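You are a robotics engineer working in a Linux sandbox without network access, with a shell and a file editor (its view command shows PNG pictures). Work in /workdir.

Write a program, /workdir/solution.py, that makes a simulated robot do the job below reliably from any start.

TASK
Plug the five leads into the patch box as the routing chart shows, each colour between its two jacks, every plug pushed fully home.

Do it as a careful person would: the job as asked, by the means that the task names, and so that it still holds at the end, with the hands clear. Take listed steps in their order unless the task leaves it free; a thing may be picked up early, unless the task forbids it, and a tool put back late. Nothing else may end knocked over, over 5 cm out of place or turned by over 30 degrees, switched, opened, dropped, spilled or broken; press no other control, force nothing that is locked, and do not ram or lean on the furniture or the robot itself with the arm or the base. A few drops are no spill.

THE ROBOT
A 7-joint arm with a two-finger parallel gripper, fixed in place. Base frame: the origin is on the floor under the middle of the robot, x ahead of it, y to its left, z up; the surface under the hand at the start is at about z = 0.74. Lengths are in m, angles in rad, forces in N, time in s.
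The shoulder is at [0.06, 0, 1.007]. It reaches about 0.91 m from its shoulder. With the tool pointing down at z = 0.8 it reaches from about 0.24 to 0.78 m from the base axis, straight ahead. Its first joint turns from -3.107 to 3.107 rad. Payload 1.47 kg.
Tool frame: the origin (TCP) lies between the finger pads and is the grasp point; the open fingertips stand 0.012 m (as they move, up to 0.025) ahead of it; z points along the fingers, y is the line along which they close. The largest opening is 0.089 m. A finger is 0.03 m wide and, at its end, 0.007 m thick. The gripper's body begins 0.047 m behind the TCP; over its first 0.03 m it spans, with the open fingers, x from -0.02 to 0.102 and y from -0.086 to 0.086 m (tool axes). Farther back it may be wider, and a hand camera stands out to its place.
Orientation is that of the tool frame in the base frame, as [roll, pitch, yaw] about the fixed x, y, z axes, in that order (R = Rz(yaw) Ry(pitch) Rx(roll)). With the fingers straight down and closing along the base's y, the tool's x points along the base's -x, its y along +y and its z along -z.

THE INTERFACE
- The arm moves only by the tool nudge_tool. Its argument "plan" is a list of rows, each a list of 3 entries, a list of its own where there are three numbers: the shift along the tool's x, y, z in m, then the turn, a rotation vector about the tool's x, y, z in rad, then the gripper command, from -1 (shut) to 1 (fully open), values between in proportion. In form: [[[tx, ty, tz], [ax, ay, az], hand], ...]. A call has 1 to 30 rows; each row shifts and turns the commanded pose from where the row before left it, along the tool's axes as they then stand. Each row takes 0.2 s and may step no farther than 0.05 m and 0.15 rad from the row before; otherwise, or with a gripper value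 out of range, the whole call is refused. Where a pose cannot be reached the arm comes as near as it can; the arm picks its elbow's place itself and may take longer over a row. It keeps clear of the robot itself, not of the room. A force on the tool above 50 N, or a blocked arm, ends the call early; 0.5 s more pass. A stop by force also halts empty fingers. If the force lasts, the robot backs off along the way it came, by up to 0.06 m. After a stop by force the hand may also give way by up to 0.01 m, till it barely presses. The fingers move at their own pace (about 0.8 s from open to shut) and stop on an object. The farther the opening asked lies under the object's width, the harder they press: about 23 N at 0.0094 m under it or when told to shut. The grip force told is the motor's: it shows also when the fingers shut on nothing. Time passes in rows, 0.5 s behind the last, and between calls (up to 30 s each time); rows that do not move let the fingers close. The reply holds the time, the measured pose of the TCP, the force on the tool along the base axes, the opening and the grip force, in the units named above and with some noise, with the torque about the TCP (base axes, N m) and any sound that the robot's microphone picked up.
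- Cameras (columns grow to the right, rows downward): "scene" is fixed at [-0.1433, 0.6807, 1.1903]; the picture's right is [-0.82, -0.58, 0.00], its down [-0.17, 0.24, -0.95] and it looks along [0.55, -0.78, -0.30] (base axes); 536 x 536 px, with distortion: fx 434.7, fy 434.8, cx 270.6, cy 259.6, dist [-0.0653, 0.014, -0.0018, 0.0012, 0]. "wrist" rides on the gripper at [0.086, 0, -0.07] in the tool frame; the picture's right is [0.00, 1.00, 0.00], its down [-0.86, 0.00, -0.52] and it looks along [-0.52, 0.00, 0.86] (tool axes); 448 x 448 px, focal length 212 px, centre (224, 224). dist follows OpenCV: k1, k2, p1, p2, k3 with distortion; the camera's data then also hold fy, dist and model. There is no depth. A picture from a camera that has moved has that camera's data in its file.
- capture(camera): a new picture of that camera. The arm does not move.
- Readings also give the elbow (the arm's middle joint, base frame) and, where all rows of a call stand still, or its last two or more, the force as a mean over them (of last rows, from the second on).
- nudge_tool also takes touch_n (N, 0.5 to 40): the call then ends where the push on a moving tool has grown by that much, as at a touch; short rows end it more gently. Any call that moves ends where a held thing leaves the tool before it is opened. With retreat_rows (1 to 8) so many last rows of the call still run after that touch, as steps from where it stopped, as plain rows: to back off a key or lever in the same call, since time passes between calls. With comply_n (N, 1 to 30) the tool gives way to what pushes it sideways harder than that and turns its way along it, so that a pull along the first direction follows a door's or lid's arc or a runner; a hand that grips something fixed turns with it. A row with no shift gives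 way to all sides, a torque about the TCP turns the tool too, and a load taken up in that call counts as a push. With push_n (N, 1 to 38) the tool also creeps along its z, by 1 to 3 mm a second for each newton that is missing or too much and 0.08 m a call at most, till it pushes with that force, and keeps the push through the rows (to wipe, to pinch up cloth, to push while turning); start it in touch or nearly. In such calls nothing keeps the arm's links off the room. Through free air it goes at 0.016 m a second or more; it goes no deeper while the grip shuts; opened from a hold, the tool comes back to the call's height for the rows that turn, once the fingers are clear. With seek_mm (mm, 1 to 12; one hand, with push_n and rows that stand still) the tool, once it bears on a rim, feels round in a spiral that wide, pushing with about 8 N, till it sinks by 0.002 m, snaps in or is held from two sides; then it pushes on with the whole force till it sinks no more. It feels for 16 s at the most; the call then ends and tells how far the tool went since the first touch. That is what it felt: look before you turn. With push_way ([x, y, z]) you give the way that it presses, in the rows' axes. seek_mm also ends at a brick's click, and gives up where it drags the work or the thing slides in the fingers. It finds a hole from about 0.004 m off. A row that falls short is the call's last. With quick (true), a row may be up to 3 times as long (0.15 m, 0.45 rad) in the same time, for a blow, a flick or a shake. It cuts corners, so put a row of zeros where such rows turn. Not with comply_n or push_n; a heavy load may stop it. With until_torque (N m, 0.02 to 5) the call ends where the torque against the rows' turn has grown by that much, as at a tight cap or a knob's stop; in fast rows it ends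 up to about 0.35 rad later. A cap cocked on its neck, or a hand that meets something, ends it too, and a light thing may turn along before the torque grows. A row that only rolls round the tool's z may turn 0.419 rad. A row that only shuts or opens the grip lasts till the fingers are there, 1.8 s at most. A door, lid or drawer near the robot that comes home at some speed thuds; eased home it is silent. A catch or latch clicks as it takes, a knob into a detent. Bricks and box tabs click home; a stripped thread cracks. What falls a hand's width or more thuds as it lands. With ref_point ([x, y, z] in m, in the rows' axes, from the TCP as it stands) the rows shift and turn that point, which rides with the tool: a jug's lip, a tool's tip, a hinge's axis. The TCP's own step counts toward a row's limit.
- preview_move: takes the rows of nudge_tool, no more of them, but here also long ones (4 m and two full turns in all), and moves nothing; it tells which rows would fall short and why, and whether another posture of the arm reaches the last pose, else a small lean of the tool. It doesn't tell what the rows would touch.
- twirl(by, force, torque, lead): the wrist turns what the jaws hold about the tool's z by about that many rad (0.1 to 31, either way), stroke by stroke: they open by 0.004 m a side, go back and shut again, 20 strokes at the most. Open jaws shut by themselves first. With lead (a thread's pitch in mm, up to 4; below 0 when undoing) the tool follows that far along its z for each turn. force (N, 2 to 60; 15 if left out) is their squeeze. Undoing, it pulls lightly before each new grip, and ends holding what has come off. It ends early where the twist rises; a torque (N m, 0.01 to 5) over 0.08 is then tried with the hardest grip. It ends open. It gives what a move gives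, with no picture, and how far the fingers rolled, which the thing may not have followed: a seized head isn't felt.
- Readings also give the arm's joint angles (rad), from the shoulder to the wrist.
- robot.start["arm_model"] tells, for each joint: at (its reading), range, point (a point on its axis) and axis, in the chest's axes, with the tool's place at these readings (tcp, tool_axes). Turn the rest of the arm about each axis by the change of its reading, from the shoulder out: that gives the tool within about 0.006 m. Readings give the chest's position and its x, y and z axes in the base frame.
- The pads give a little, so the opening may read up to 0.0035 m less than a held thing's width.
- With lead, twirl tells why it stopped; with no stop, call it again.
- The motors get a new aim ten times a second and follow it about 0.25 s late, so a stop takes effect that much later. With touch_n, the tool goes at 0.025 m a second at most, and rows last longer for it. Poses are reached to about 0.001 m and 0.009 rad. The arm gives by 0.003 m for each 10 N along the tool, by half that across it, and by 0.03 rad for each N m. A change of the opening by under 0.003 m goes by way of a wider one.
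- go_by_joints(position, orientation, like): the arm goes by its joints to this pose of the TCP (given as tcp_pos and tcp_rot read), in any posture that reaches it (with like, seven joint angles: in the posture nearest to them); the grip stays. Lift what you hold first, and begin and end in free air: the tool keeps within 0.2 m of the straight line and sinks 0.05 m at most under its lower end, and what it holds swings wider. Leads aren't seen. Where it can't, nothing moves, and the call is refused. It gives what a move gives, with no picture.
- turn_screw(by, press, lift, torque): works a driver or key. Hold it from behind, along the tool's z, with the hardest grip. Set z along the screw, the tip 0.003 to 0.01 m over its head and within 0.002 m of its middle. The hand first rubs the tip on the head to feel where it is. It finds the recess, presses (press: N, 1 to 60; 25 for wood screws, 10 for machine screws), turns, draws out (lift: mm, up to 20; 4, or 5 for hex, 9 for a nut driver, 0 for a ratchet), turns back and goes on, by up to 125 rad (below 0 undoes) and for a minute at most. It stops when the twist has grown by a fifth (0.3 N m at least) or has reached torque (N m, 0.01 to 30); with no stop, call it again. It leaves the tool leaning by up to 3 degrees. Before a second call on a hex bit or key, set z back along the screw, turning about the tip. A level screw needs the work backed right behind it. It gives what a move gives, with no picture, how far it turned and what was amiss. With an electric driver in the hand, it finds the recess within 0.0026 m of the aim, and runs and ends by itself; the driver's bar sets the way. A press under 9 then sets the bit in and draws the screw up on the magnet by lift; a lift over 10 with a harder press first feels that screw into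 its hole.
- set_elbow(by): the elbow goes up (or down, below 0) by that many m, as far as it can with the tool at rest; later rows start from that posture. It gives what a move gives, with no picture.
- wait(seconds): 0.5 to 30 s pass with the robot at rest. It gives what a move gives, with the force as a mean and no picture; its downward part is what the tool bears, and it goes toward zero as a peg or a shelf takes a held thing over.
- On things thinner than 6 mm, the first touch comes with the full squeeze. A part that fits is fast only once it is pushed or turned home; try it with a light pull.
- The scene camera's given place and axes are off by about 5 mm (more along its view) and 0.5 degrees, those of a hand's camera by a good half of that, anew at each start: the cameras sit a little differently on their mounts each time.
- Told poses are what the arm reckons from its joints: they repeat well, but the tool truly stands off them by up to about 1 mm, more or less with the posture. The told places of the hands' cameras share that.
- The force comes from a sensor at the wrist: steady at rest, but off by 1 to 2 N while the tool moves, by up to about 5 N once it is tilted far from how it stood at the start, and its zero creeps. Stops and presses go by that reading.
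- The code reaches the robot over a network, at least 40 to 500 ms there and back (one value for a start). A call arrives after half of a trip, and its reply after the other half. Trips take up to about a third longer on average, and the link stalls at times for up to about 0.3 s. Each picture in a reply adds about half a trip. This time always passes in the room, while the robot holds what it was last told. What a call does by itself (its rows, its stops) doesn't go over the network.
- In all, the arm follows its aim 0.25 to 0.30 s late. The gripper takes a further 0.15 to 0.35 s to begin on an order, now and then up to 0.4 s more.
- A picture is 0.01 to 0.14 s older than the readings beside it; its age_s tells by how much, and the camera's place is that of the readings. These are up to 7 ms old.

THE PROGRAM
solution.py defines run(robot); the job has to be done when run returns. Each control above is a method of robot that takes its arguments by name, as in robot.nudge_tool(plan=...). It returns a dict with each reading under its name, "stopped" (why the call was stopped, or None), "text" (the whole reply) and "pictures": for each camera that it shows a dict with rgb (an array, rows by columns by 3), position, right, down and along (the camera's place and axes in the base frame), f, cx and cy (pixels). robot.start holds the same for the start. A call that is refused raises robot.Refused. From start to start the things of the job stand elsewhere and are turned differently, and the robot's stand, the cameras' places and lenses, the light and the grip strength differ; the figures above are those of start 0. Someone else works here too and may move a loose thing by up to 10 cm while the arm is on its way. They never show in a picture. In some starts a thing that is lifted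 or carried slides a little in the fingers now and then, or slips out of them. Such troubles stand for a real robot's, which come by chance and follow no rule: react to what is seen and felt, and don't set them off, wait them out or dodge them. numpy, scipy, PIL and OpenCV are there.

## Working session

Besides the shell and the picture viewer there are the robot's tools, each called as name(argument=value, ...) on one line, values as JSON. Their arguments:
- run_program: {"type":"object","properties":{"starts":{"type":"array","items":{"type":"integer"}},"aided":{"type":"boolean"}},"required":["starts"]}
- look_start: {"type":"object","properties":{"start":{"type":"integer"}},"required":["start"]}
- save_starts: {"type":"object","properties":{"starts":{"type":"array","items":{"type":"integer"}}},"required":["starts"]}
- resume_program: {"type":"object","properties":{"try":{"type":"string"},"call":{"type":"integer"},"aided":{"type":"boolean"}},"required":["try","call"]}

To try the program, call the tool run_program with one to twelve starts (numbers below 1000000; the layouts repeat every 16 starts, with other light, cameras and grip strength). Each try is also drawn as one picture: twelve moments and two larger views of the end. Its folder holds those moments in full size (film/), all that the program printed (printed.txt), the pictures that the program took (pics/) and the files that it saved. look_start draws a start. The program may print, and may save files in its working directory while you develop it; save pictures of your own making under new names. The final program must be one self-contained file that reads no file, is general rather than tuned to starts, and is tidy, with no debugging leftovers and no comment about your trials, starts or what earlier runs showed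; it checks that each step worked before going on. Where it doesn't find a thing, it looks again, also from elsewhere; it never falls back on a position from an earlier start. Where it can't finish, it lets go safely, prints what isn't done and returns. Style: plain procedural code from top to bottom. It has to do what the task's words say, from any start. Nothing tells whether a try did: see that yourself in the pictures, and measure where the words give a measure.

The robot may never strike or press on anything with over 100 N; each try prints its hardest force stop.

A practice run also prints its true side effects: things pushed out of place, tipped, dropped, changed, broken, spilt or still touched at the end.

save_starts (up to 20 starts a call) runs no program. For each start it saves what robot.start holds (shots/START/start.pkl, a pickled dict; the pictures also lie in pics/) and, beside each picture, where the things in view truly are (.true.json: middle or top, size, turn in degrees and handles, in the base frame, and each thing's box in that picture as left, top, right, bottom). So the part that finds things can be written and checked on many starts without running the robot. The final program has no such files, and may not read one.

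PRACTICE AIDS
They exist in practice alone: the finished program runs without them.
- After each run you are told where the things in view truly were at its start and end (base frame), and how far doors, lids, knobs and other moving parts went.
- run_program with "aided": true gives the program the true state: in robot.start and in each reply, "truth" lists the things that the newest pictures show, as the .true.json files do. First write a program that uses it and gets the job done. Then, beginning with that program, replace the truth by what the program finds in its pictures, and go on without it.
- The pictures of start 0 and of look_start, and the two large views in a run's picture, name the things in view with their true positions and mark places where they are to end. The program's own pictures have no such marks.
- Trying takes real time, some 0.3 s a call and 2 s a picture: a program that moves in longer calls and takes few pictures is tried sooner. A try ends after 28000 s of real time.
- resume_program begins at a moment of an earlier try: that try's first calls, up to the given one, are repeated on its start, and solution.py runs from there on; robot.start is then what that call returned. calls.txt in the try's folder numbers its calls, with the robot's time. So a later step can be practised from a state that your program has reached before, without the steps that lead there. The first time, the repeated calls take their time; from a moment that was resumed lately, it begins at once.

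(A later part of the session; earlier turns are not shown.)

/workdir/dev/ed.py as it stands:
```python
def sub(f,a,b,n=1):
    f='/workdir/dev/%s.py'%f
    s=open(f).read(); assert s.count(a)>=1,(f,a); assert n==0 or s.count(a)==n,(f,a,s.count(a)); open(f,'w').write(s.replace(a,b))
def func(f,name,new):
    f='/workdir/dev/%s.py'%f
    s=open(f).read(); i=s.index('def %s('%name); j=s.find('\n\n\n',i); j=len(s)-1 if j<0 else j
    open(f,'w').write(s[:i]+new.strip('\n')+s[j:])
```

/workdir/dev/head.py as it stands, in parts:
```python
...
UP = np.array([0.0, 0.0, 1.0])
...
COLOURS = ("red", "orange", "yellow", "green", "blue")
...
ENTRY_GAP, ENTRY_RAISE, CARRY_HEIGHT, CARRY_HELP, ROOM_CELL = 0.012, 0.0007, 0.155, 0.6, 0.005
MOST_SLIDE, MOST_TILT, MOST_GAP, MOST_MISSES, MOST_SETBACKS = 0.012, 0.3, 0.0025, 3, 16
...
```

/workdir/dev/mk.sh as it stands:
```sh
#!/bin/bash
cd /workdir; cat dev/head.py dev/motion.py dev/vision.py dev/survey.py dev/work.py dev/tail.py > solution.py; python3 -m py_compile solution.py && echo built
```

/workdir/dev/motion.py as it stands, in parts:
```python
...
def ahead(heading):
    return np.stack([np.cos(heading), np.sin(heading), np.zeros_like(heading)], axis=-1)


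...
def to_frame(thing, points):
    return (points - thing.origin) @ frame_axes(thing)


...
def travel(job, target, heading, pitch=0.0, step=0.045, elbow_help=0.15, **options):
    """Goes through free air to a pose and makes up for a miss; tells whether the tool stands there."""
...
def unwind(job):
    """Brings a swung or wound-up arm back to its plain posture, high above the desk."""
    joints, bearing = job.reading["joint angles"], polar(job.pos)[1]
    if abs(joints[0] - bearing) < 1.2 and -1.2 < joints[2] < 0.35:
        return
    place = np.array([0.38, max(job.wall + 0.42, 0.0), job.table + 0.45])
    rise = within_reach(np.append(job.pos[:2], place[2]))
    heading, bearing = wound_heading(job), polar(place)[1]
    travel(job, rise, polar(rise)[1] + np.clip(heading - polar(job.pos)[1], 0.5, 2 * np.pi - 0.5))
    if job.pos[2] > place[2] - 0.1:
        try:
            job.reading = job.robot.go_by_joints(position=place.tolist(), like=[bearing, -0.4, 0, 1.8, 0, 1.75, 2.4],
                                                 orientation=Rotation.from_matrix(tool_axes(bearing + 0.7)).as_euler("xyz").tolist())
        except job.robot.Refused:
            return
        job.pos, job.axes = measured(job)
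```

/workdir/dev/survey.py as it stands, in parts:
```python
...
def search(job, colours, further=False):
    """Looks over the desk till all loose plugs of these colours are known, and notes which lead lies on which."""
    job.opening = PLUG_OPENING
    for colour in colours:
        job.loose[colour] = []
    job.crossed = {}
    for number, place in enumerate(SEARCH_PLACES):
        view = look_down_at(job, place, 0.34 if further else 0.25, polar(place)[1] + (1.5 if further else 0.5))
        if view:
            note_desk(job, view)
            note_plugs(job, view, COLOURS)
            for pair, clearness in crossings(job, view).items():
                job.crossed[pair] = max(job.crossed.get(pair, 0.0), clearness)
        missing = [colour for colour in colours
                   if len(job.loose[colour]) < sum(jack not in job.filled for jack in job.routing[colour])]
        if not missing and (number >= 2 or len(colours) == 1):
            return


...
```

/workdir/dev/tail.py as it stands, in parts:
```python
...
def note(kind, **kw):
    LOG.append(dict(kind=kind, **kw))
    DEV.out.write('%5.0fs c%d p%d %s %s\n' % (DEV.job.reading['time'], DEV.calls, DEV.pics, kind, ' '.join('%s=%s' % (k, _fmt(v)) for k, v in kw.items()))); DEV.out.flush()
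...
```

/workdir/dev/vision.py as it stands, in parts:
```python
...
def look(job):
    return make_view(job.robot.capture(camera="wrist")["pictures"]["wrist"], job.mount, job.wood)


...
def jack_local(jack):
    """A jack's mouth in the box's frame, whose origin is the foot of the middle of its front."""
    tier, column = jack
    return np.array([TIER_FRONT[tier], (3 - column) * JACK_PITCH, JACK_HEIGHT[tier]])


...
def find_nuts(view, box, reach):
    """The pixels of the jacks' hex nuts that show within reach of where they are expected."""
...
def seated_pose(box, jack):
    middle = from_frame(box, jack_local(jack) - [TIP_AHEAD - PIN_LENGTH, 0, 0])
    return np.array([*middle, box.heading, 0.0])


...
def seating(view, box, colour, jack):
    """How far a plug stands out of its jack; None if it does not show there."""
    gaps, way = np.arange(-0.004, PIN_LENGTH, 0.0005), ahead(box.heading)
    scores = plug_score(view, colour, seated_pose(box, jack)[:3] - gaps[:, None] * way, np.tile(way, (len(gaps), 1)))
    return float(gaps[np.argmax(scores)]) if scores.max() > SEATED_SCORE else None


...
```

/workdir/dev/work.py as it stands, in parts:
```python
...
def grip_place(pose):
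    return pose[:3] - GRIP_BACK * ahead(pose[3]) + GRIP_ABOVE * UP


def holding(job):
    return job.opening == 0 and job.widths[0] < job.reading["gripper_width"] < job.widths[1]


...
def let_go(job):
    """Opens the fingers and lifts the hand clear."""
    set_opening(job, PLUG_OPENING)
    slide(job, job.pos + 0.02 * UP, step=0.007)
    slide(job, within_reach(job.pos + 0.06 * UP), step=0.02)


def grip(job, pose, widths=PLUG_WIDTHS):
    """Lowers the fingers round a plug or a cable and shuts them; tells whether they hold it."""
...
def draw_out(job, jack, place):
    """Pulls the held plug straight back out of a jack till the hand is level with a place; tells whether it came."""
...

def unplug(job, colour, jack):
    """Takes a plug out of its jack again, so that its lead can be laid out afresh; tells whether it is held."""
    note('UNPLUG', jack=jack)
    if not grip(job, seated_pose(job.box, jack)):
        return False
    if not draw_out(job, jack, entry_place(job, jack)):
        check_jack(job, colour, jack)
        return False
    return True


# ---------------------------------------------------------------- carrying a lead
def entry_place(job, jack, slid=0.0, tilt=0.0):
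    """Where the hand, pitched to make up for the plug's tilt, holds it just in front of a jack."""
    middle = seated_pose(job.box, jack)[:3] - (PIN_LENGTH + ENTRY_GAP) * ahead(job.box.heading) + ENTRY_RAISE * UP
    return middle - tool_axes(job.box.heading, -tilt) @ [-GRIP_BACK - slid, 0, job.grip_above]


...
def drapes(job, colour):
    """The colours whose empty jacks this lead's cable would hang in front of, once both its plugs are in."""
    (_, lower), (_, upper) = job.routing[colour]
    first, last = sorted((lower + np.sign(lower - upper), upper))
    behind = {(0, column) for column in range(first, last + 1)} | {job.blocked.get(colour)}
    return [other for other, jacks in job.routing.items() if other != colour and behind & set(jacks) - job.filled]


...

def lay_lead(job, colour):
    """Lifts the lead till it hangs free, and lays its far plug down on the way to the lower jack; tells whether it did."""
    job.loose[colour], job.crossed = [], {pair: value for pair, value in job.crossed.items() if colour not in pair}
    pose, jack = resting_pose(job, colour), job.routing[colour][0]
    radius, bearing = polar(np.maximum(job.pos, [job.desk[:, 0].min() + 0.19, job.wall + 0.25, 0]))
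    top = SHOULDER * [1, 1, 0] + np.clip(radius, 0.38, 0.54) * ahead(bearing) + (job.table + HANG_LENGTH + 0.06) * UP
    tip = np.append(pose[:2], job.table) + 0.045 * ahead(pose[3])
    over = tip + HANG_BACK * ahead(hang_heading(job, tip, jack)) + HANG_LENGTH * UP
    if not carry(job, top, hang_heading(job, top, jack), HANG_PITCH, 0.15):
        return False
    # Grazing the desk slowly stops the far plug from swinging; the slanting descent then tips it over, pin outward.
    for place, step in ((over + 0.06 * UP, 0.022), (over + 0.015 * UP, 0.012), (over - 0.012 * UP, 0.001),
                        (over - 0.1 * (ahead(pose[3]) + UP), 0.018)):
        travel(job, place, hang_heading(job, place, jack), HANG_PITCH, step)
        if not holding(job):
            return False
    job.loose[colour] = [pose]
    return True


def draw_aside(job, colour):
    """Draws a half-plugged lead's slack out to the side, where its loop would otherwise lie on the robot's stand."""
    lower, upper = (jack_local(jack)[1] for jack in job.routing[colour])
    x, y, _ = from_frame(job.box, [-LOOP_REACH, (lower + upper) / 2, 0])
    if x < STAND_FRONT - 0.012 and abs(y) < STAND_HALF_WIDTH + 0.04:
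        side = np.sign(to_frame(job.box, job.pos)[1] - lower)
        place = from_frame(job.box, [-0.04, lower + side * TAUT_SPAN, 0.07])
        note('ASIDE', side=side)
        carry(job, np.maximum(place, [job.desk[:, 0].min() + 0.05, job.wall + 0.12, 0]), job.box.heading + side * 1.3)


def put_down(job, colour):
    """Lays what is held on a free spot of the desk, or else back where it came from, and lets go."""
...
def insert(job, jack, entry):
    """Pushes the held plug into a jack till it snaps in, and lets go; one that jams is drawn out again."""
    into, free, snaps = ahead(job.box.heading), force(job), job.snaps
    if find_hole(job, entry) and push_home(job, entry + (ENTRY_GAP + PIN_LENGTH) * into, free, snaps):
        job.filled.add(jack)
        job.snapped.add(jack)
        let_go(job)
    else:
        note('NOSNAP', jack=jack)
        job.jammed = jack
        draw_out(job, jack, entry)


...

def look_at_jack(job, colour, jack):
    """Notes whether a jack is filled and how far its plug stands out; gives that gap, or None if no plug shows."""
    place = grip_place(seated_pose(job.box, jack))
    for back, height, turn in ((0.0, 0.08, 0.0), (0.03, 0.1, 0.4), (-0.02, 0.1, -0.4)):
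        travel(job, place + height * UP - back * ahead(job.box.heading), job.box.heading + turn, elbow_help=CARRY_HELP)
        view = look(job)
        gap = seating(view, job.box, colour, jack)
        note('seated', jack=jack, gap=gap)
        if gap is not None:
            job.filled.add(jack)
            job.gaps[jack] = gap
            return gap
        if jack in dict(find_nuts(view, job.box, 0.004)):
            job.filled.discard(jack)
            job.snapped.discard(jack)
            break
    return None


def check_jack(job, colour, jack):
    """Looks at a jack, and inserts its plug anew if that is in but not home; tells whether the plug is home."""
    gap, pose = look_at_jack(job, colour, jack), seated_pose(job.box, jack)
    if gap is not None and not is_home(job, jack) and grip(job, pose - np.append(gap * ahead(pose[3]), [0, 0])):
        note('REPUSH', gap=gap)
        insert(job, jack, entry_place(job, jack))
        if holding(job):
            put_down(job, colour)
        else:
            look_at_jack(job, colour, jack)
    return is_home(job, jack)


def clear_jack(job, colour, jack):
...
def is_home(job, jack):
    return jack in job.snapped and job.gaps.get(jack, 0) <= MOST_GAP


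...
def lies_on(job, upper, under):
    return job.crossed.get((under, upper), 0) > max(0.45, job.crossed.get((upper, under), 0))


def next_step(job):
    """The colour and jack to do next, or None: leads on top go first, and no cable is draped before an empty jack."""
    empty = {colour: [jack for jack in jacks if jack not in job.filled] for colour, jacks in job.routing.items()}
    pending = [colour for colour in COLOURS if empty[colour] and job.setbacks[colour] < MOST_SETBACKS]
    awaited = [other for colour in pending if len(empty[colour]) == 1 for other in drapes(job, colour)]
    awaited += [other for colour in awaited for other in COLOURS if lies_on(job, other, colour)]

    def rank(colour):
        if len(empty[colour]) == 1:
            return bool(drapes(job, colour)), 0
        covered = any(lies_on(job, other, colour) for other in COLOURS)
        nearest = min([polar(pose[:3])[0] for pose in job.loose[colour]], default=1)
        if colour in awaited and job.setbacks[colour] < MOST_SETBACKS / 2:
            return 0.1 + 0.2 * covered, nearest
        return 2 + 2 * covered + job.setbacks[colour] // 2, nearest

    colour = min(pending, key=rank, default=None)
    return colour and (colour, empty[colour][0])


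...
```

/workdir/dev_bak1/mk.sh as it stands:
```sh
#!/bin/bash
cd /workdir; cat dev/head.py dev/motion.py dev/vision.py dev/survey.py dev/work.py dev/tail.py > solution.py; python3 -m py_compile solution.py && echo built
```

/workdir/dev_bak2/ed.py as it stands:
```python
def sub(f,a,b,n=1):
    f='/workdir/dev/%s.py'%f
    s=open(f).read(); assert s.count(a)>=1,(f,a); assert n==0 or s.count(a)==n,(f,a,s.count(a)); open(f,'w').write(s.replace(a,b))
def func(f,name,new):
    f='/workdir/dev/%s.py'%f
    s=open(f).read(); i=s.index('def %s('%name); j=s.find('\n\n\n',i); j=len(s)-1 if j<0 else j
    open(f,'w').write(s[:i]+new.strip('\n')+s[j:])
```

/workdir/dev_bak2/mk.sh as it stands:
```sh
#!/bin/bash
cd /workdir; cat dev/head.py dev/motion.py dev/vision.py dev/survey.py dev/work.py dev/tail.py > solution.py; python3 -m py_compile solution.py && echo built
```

View /workdir/v/p.png

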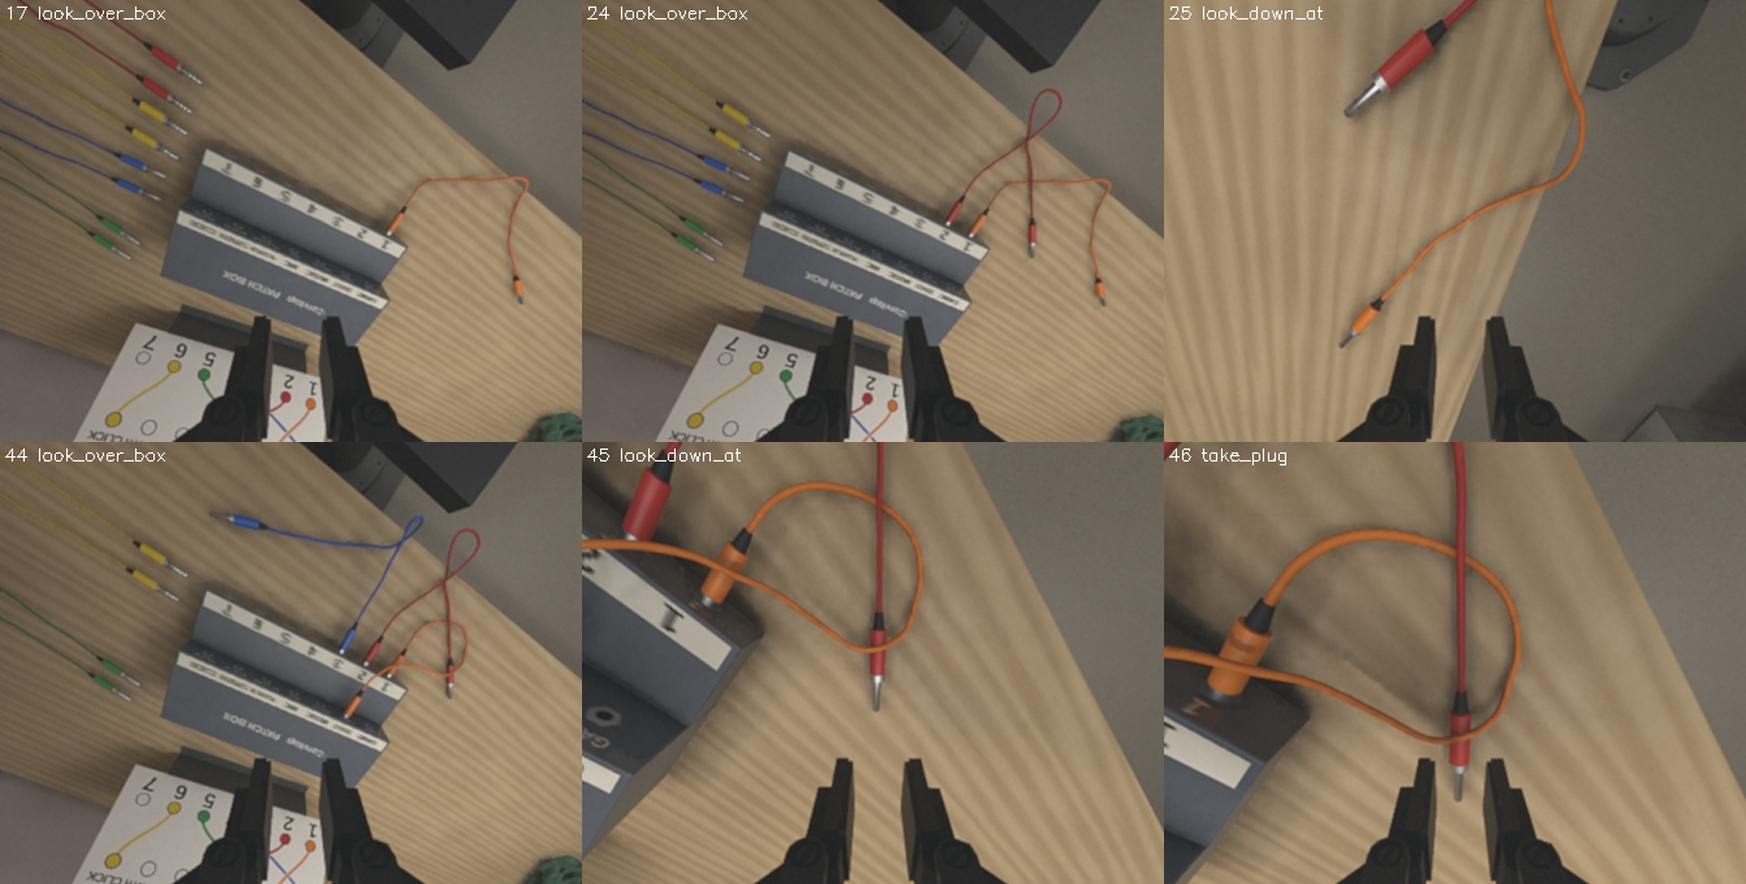

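```bash
cd /workdir && python3 - <<'EOF'
exec(open('dev/ed.py').read())
sub('motion','abs(joints[0] - bearing) < 1.2 and -1.2 < joints[2] < 0.35','abs(joints[0] - bearing) < 0.5 and -0.5 < joints[2] < 0.35')
sub('survey','''    job.crossed = {}
''','')
func('work','unplug','''
def unplug(job, colour, jack):
    """Takes a plug out of its jack again; tells whether it is held."""
    note('UNPLUG', jack=jack)
    pose = seated_pose(job.box, jack)
    pose[:3] -= max(job.gaps.get(jack, 0), 0) * ahead(pose[3])
    if grip(job, pose) and draw_out(job, jack, entry_place(job, jack)):
        return True
    look_at_jack(job, colour, jack)
    return False
''')
func('work','look_at_jack','''
def look_at_jack(job, colour, jack):
    """Notes whether a jack is filled and how far its plug stands out, looking from other sides when in doubt."""
    place, gaps = grip_place(seated_pose(job.box, jack)), []
    for back, height, turn in ((0.0, 0.08, 0.0), (0.03, 0.1, 0.4), (-0.02, 0.1, -0.4)):
        travel(job, place + height * UP - back * ahead(job.box.heading), job.box.heading + turn, elbow_help=CARRY_HELP)
        view = look(job)
        gap = seating(view, job.box, colour, jack)
        note('seated', jack=jack, gap=gap)
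        if gap is not None:
            gaps.append(gap)
            job.filled.add(jack)
            job.gaps[jack] = min(gaps)
            if gap <= MOST_GAP:
                return
        elif not gaps and jack in dict(find_nuts(view, job.box, 0.004)):
            job.filled.discard(jack)
            job.snapped.discard(jack)
            return
''')
func('work','check_jack','''
def check_jack(job, colour, jack):
    """Looks at a jack, and inserts its plug anew if that is in but not home; tells whether the plug is home."""
    look_at_jack(job, colour, jack)
    if jack in job.filled and not is_home(job, jack) and unplug(job, colour, jack):
        note('REPUSH', gap=job.gaps.get(jack))
        insert(job, jack, entry_place(job, jack))
        if holding(job):
            put_down(job, colour)
        else:
            look_at_jack(job, colour, jack)
    return is_home(job, jack)
''')
sub('work','''        job.snapped.add(jack)
        let_go(job)
''','''        job.snapped.add(jack)
        job.gaps[jack] = 0.0
        let_go(job)
''')
sub('work','''    job.loose[colour] = [pose]
    return True
''','''    job.loose[colour] = [pose]
    for other, poses in job.loose.items():
        if other != colour and job.routing[other][0] in job.filled and poses and side_of(job, other, poses[0]) == side_of(job, colour, pose):
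            job.crossed[other, colour] = 1.0
    return True
''')
sub('work','''def lay_lead(job, colour):''','''def side_of(job, colour, place):
    """1 for a place to the left of a lead's lower jack, -1 for one to its right."""
    return np.sign(to_frame(job.box, place[:3])[1] - jack_local(job.routing[colour][0])[1])


def lay_lead(job, colour):''')
sub('work','side = np.sign(to_frame(job.box, job.pos)[1] - lower)','side = side_of(job, colour, job.pos)')
sub('work','''        if len(empty[colour]) == 1:
            return bool(drapes(job, colour)), 0
        covered = any(lies_on(job, other, colour) for other in COLOURS)
''','''        covered = any(lies_on(job, other, colour) for other in pending)
        if len(empty[colour]) == 1:
            return bool(drapes(job, colour)) + 0.5 * covered, 0
''')
sub('work','for other in COLOURS if lies_on(job, other, colour)]','for other in pending if lies_on(job, other, colour)]')
EOF
bash dev/mk.sh
```

```text
built
```

run_program(starts=[296,297,298,299,300,301,302,303,310], aided=true)

```text
start 296: the program ran to its end; ended at 1235 s after 435 calls; force stops 0; side effects: none; picture: runs/025_start296/film.png
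truly, at the start (base frame, m): blue lead middle [0.495, -0.472, 0.742]; blue plug middle [0.472, -0.33, 0.746], turned -7.0 degrees; blue plug middle [0.512, -0.329, 0.746], turned -4.0 degrees; orange lead middle [0.22, -0.48, 0.742]; orange plug middle [0.216, -0.337, 0.746], turned 179.0 degrees; orange plug middle [0.255, -0.341, 0.746], turned -151.0 degrees; green lead middle [0.62, -0.435, 0.742]; green plug middle [0.643, -0.293, 0.746], turned -24.0 degrees; green plug middle [0.681, -0.305, 0.746], turned 172.0 degrees; red lead middle [0.339, -0.498, 0.742]; red plug middle [0.317, -0.357, 0.746], turned -5.0 degrees; red plug middle [0.357, -0.358, 0.746], turned -174.0 degrees; yellow lead middle [0.418, -0.463, 0.742]; yellow plug middle [0.398, -0.321, 0.746], turned -175.0 degrees; yellow plug middle [0.438, -0.321, 0.746], turned -80.0 degrees; patch box middle [0.434, -0.059, 0.792], turned -113.0 degrees
truly, at the end (base frame, m): blue lead middle [0.296, 0.13, 0.783]; blue plug middle [0.35, 0.029, 0.766], turned -120.0 degrees; blue plug middle [0.462, 0.085, 0.818], turned 66.0 degrees; orange lead middle [0.324, 0.156, 0.776]; orange plug middle [0.443, 0.041, 0.818], turned 66.0 degrees; orange plug middle [0.388, 0.117, 0.766], turned 69.0 degrees; green lead middle [0.265, 0.046, 0.767]; green plug middle [0.313, -0.06, 0.766], turned -120.0 degrees; green plug middle [0.424, -0.003, 0.818], turned 67.0 degrees; red lead middle [0.271, 0.033, 0.774]; red plug middle [0.369, 0.073, 0.766], turned -119.0 degrees; red plug middle [0.405, -0.047, 0.818], turned -120.0 degrees; yellow lead middle [0.236, -0.14, 0.771]; yellow plug middle [0.294, -0.104, 0.766], turned -151.0 degrees; yellow plug middle [0.348, -0.179, 0.818], turned -113.0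 degrees; patch box middle [0.434, -0.059, 0.792], turned -113.0 degrees
All five leads are plugged in.

start 297: the program ran to its end; ended at 1002 s after 422 calls; force stops 0; side effects: none; picture: runs/025_start297/film.png
truly, at the start (base frame, m): blue lead middle [0.483, -0.322, 0.742]; blue plug middle [0.469, -0.179, 0.746], turned -10.0 degrees; blue plug middle [0.509, -0.18, 0.746], turned -8.0 degrees; orange lead middle [0.259, -0.191, 0.744]; orange plug middle [0.229, -0.052, 0.746], turned -176.0 degrees; orange plug middle [0.269, -0.051, 0.746], turned -111.0 degrees; green lead middle [0.552, -0.344, 0.742]; green plug middle [0.556, -0.2, 0.746], turned -17.0 degrees; green plug middle [0.596, -0.207, 0.746], turned -180.0 degrees; red lead middle [0.25, -0.302, 0.742]; red plug middle [0.236, -0.159, 0.746], turned -13.0 degrees; red plug middle [0.276, -0.16, 0.747], turned -179.0 degrees; yellow lead middle [0.383, -0.308, 0.742]; yellow plug middle [0.348, -0.169, 0.746], turned -169.0 degrees; yellow plug middle [0.388, -0.165, 0.746], turned -139.0 degrees; patch box middle [0.459, 0.105, 0.792], turned -103.0 degrees
truly, at the end (base frame, m): blue lead middle [0.299, 0.202, 0.781]; blue plug middle [0.362, 0.177, 0.766], turned 79.0 degrees; blue plug middle [0.461, 0.252, 0.818], turned -103.0 degrees; orange lead middle [0.29, 0.242, 0.769]; orange plug middle [0.45, 0.206, 0.818], turned 77.0 degrees; orange plug middle [0.383, 0.27, 0.766], turned 80.0 degrees; green lead middle [0.278, 0.104, 0.777]; green plug middle [0.34, 0.083, 0.766], turned 78.0 degrees; green plug middle [0.44, 0.159, 0.818], turned -103.0 degrees; red lead middle [0.286, 0.148, 0.771]; red plug middle [0.372, 0.224, 0.766],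 turned 79.0 degrees; red plug middle [0.429, 0.112, 0.818], turned 78.0 degrees; yellow lead middle [0.307, 0.041, 0.793]; yellow plug middle [0.329, 0.037, 0.766], turned 77.0 degrees; yellow plug middle [0.396, -0.028, 0.818], turned 77.0 degrees; patch box middle [0.459, 0.105, 0.792], turned -103.0 degrees
All five leads are plugged in.

start 298: the program ran to its end; ended at 949 s after 403 calls; force stops 0; side effects: none; picture: runs/025_start298/film.png
truly, at the start (base frame, m): blue lead middle [0.576, -0.324, 0.742]; blue plug middle [0.572, -0.18, 0.746], turned -15.0 degrees; blue plug middle [0.612, -0.185, 0.746], turned -12.0 degrees; orange lead middle [0.403, -0.195, 0.744]; orange plug middle [0.348, -0.075, 0.746], turned -143.0 degrees; orange plug middle [0.381, -0.053, 0.746], turned -143.0 degrees; green lead middle [0.75, -0.296, 0.742]; green plug middle [0.684, -0.169, 0.746], turned 13.0 degrees; green plug middle [0.721, -0.155, 0.746], turned -152.0 degrees; red lead middle [0.441, -0.313, 0.742]; red plug middle [0.427, -0.17, 0.746], turned -5.0 degrees; red plug middle [0.467, -0.172, 0.746], turned -148.0 degrees; yellow lead middle [0.518, -0.313, 0.742]; yellow plug middle [0.498, -0.171, 0.746], turned -175.0 degrees; yellow plug middle [0.538, -0.171, 0.746], turned -80.0 degrees
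truly, at the end (base frame, m): blue lead middle [0.387, 0.217, 0.77]; blue plug middle [0.472, 0.164, 0.766], turned 97.0 degrees; blue plug middle [0.544, 0.265, 0.818], turned -88.0 degrees; orange lead middle [0.392, 0.276, 0.768]; orange plug middle [0.465, 0.26, 0.766], turned -82.0 degrees; orange plug middle [0.548, 0.218, 0.818], turned -107.0 degrees; green lead middle [0.422, 0.066, 0.775]; green plug middle [0.478, 0.068, 0.766], turned 100.0 degrees; green plug middle [0.551, 0.17, 0.818], turned 94.0 degrees; red lead middle [0.384, 0.146, 0.775]; red plug middle [0.468, 0.212, 0.766], turned 95.0 degrees; red plug middle [0.555, 0.122, 0.818], turned -86.0 degrees; yellow lead middle [0.397, -0.029, 0.776]; yellow plug middle [0.482, 0.02, 0.766], turned -87.0 degrees; yellow plug middle [0.565, -0.022, 0.818], turned -85.0 degrees; patch box middle [0.586, 0.124, 0.792], turned -86.0 degrees
All five leads are plugged in.

start 299: the program ran to its end; ended at 1110 s after 490 calls; force stops 0; side effects: none; picture: runs/025_start299/film.png
truly, at the start (base frame, m): blue lead middle [0.594, -0.309, 0.743]; blue plug middle [0.556, -0.179, 0.746], turned -180.0 degrees; blue plug middle [0.616, -0.156, 0.747], turned 20.0 degrees; orange lead middle [0.349, -0.33, 0.742]; orange plug middle [0.327, -0.188, 0.746], turned -167.0 degrees; orange plug middle [0.367, -0.188, 0.746], turned -134.0 degrees; green lead middle [0.631, -0.22, 0.743]; green plug middle [0.688, -0.086, 0.746], turned 146.0 degrees; green plug middle [0.722, -0.11, 0.746], turned 152.0 degrees; red lead middle [0.279, -0.177, 0.734]; red plug middle [0.33, -0.044, 0.746], turned 149.0 degrees; red plug middle [0.364, -0.064, 0.746], turned 149.0 degrees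; yellow lead middle [0.462, -0.271, 0.742]; yellow plug middle [0.425, -0.132, 0.746], turned -168.0 degrees; yellow plug middle [0.465, -0.128, 0.746], turned -138.0 degrees
truly, at the end (base frame, m): blue lead middle [0.367, 0.168, 0.772]; blue plug middle [0.424, 0.166, 0.766], turned -93.0 degrees; blue plug middle [0.507, 0.259, 0.818], turned -91.0 degrees; orange lead middle [0.345, 0.202, 0.763]; orange plug middle [0.427, 0.261, 0.766], turned -100.0 degrees; orange plug middle [0.506, 0.211, 0.818], turned -93.0 degrees; green lead middle [0.411, 0.06, 0.788]; green plug middle [0.422, 0.07, 0.766], turned -91.0 degrees; green plug middle [0.504, 0.163, 0.818], turned -91.0 degrees; red lead middle [0.384, 0.22, 0.776]; red plug middle [0.426, 0.213, 0.766], turned 89.0 degrees; red plug middle [0.503, 0.116, 0.818], turned 90.0 degrees; yellow lead middle [0.337, -0.037, 0.765]; yellow plug middle [0.421, 0.021, 0.766], turned -93.0 degrees; yellow plug middle [0.5, -0.029, 0.818], turned -87.0 degrees; patch box middle [0.534, 0.115, 0.792], turned -91.0 degrees
All five leads are plugged in.

start 300: the program ran to its end; ended at 1075 s after 402 calls; force stops 0; side effects: none; picture: runs/025_start300/film.png
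truly, at the start (base frame, m): blue lead middle [0.542, -0.288, 0.742]; blue plug middle [0.52, -0.146, 0.746], turned -7.0 degrees; blue plug middle [0.56, -0.146, 0.746], turned -5.0 degrees; orange lead middle [0.291, -0.214, 0.742]; orange plug middle [0.28, -0.071, 0.746], turned -178.0 degrees; orange plug middle [0.32, -0.074, 0.746], turned -148.0 degrees; green lead middle [0.723, -0.28, 0.742]; green plug middle [0.662, -0.15, 0.746], turned 10.0 degrees; green plug middle [0.7, -0.138, 0.746], turned -154.0 degrees; red lead middle [0.393, -0.248, 0.742]; red plug middle [0.369, -0.106, 0.746], turned -6.0 degrees; red plug middle [0.409, -0.105, 0.746], turned -150.0 degrees; yellow lead middle [0.462, -0.242, 0.742]; yellow plug middle [0.442, -0.1, 0.746], turned -176.0 degrees; yellow plug middle [0.483, -0.1, 0.746], turned -145.0 degrees; patch box middle [0.507, 0.18, 0.792], turned -78.0 degrees
truly, at the end (base frame, m): blue lead middle [0.298, 0.265, 0.772]; blue plug middle [0.389, 0.204, 0.766], turned -91.0 degrees; blue plug middle [0.447, 0.314, 0.818], turned -79.0 degrees; orange lead middle [0.324, 0.212, 0.765]; orange plug middle [0.457, 0.267, 0.818], turned -82.0 degrees; orange plug middle [0.369, 0.298, 0.766], turned 111.0 degrees; green lead middle [0.347, 0.101, 0.783]; green plug middle [0.409, 0.11, 0.766], turned 112.0 degrees; green plug middle [0.467, 0.22, 0.818], turned -78.0 degrees; red lead middle [0.329, 0.148, 0.773]; red plug middle [0.379, 0.25, 0.766], turned -82.0 degrees; red plug middle [0.477, 0.173, 0.818], turned 107.0 degrees; yellow lead middle [0.375, 0.009, 0.774]; yellow plug middle [0.419, 0.063, 0.766], turned 177.0 degrees; yellow plug middle [0.507, 0.032, 0.818], turned -78.0 degrees; patch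 box middle [0.507, 0.18, 0.792], turned -78.0 degrees
All five leads are plugged in.

start 301: the program ran to its end; ended at 1057 s after 406 calls; force stops 0; side effects: none; picture: runs/025_start301/film.png
truly, at the start (base frame, m): blue lead middle [0.491, -0.403, 0.742]; blue plug middle [0.471, -0.261, 0.746], turned -8.0 degrees; blue plug middle [0.511, -0.261, 0.746], turned -6.0 degrees; orange lead middle [0.292, -0.431, 0.744]; orange plug middle [0.222, -0.304, 0.746], turned -157.0 degrees; orange plug middle [0.258, -0.294, 0.746], turned -164.0 degrees; green lead middle [0.736, -0.388, 0.742]; green plug middle [0.648, -0.275, 0.746], turned 23.0 degrees; green plug middle [0.683, -0.255, 0.746], turned -141.0 degrees; red lead middle [0.301, -0.37, 0.747]; red plug middle [0.309, -0.232, 0.746], turned 178.0 degrees; red plug middle [0.345, -0.234, 0.746], turned 161.0 degrees; yellow lead middle [0.418, -0.413, 0.742]; yellow plug middle [0.398, -0.271, 0.746], turned -175.0 degrees; yellow plug middle [0.438, -0.271, 0.746], turned -80.0 degrees; patch box middle [0.436, 0.032, 0.792], turned -90.0 degrees
truly, at the end (base frame, m): blue lead middle [0.272, 0.079, 0.771]; blue plug middle [0.405, 0.176, 0.818], turned 89.0 degrees; blue plug middle [0.325, 0.08, 0.766], turned -84.0 degrees; orange lead middle [0.272, 0.096, 0.77]; orange plug middle [0.325, 0.176, 0.766], turned 95.0 degrees; orange plug middle [0.405, 0.128, 0.818], turned -90.0 degrees; green lead middle [0.297, -0.022, 0.783]; green plug middle [0.325, -0.016, 0.766], turned -92.0 degrees; green plug middle [0.405, 0.08, 0.818], turned 90.0 degrees; red lead middle [0.291, 0.14, 0.773]; red plug middle [0.405, 0.032, 0.818], turned -151.0 degrees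; red plug middle [0.325, 0.128, 0.766], turned 90.0 degrees; yellow lead middle [0.237, -0.108, 0.774]; yellow plug middle [0.325, -0.064, 0.766], turned 94.0 degrees; yellow plug middle [0.405, -0.112, 0.818], turned -90.0 degrees; patch box middle [0.436, 0.032, 0.792], turned -90.0 degrees
All five leads are plugged in.

start 302: the program ran to its end; ended at 915 s after 406 calls; force stops 0; side effects: none; picture: runs/025_start302/film.png
truly, at the start (base frame, m): blue lead middle [0.592, -0.282, 0.743]; blue plug middle [0.569, -0.139, 0.746], turned -177.0 degrees; blue plug middle [0.611, -0.139, 0.746], turned -173.0 degrees; orange lead middle [0.335, -0.256, 0.742]; orange plug middle [0.345, -0.113, 0.746], turned 173.0 degrees; orange plug middle [0.384, -0.122, 0.746], turned -157.0 degrees; green lead middle [0.647, -0.276, 0.744]; green plug middle [0.661, -0.134, 0.746], turned 173.0 degrees; green plug middle [0.698, -0.143, 0.746], turned 163.0 degrees; red lead middle [0.444, -0.263, 0.742]; red plug middle [0.424, -0.121, 0.746], turned -6.0 degrees; red plug middle [0.464, -0.121, 0.746], turned -144.0 degrees; yellow lead middle [0.518, -0.263, 0.742]; yellow plug middle [0.498, -0.121, 0.746], turned -175.0 degrees; yellow plug middle [0.538, -0.121, 0.746], turned -80.0 degrees
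truly, at the end (base frame, m): blue lead middle [0.342, 0.292, 0.775]; blue plug middle [0.49, 0.311, 0.818], turned 95.0 degrees; blue plug middle [0.419, 0.209, 0.766], turned -88.0 degrees; orange lead middle [0.338, 0.238, 0.77]; orange plug middle [0.411, 0.304, 0.766], turned 96.0 degrees; orange plug middle [0.495, 0.264, 0.818], turned -85.0 degrees; green lead middle [0.344, 0.18, 0.776]; green plug middle [0.499, 0.216, 0.818], turned 96.0 degrees; green plug middle [0.428, 0.113, 0.766], turned -85.0 degrees; red lead middle [0.353, 0.162, 0.771]; red plug middle [0.415, 0.257, 0.766], turned -87.0 degrees; red plug middle [0.503, 0.168, 0.818], turned 96.0 degrees; yellow lead middle [0.366, 0.006, 0.766]; yellow plug middle [0.432, 0.065, 0.766], turned 96.0 degrees; yellow plug middle [0.516, 0.025, 0.818], turned -85.0 degrees; patch box middle [0.534, 0.171, 0.792], turned -85.0 degrees
All five leads are plugged in.

start 303: the program ran to its end; ended at 1047 s after 410 calls; force stops 0; side effects: none; picture: runs/025_start303/film.png
truly, at the start (base frame, m): blue lead middle [0.507, -0.293, 0.742]; blue plug middle [0.472, -0.153, 0.746], turned -2.0 degrees; blue plug middle [0.512, -0.149, 0.746], turned 1.0 degrees; orange lead middle [0.252, -0.23, 0.742]; orange plug middle [0.233, -0.088, 0.746], turned -176.0 degrees; orange plug middle [0.274, -0.089, 0.746], turned -145.0 degrees; green lead middle [0.602, -0.32, 0.742]; green plug middle [0.629, -0.179, 0.746], turned -26.0 degrees; green plug middle [0.667, -0.191, 0.746], turned 171.0 degrees; red lead middle [0.346, -0.319, 0.742]; red plug middle [0.31, -0.18, 0.746], turned 1.0 degrees; red plug middle [0.35, -0.176, 0.746], turned -147.0 degrees; yellow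 lead middle [0.426, -0.3, 0.742]; yellow plug middle [0.391, -0.161, 0.746], turned -169.0 degrees; yellow plug middle [0.431, -0.157, 0.746], turned -138.0 degrees
truly, at the end (base frame, m): blue lead middle [0.274, 0.198, 0.773]; blue plug middle [0.367, 0.14, 0.766], turned 114.0 degrees; blue plug middle [0.424, 0.251, 0.818], turned -77.0 degrees; orange lead middle [0.277, 0.221, 0.779]; orange plug middle [0.434, 0.205, 0.818], turned 103.0 degrees; orange plug middle [0.346, 0.233, 0.766], turned -78.0 degrees; green lead middle [0.316, 0.044, 0.776]; green plug middle [0.389, 0.046, 0.766], turned -78.0 degrees; green plug middle [0.445, 0.158, 0.818], turned -77.0 degrees; red lead middle [0.303, 0.185, 0.773]; red plug middle [0.356, 0.187, 0.766], turned -78.0 degrees; red plug middle [0.456, 0.111, 0.818], turned -75.0 degrees; yellow lead middle [0.328, -0.072, 0.77]; yellow plug middle [0.399, 0.0, 0.766], turned -79.0 degrees; yellow plug middle [0.488, -0.029, 0.818], turned -74.0 degrees; patch box middle [0.486, 0.118, 0.792], turned -77.0 degrees
All five leads are plugged in.

start 310: the program ran to its end; ended at 976 s after 412 calls; force stops 0; side effects: none; picture: runs/025_start310/film.png
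truly, at the start (base frame, m): blue lead middle [0.558, -0.281, 0.742]; blue plug middle [0.524, -0.141, 0.746], turned -3.0 degrees; blue plug middle [0.563, -0.137, 0.746], turned 0.0 degrees; orange lead middle [0.344, -0.191, 0.744]; orange plug middle [0.282, -0.065, 0.746], turned -153.0 degrees; orange plug middle [0.319, -0.048, 0.746], turned -153.0 degrees; green lead middle [0.646, -0.29, 0.742]; green plug middle [0.652, -0.147, 0.746], turned -17.0 degrees; green plug middle [0.691, -0.154, 0.746], turned 179.0 degrees; red lead middle [0.39, -0.278, 0.742]; red plug middle [0.372, -0.135, 0.746], turned -8.0 degrees; red plug middle [0.412, -0.136, 0.746], turned -140.0 degrees; yellow lead middle [0.46, -0.275, 0.742]; yellow plug middle [0.442, -0.133, 0.746], turned -172.0 degrees; yellow plug middle [0.482, -0.134, 0.746], turned -139.0 degrees; patch box middle [0.519, 0.133, 0.792], turned -85.0 degrees
truly, at the end (base frame, m): blue lead middle [0.32, 0.24, 0.773]; blue plug middle [0.404, 0.171, 0.766], turned 99.0 degrees; blue plug middle [0.475, 0.274, 0.818], turned -86.0 degrees; orange lead middle [0.327, 0.285, 0.768]; orange plug middle [0.479, 0.226, 0.818], turned 96.0 degrees; orange plug middle [0.395, 0.266, 0.766], turned 96.0 degrees; green lead middle [0.332, 0.154, 0.775]; green plug middle [0.413, 0.075, 0.766], turned -87.0 degrees; green plug middle [0.484, 0.178, 0.818], turned -85.0 degrees; red lead middle [0.329, 0.136, 0.772]; red plug middle [0.4, 0.218, 0.766], turned 98.0 degrees; red plug middle [0.488, 0.13, 0.818], turned 96.0 degrees; yellow lead middle [0.333, -0.022, 0.778]; yellow plug middle [0.417, 0.027, 0.766], turned 96.0 degrees; yellow plug middle [0.501, -0.013, 0.818], turned -84.0 degrees;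 patch box middle [0.519, 0.133, 0.792], turned -85.0 degrees
All five leads are plugged in.
```

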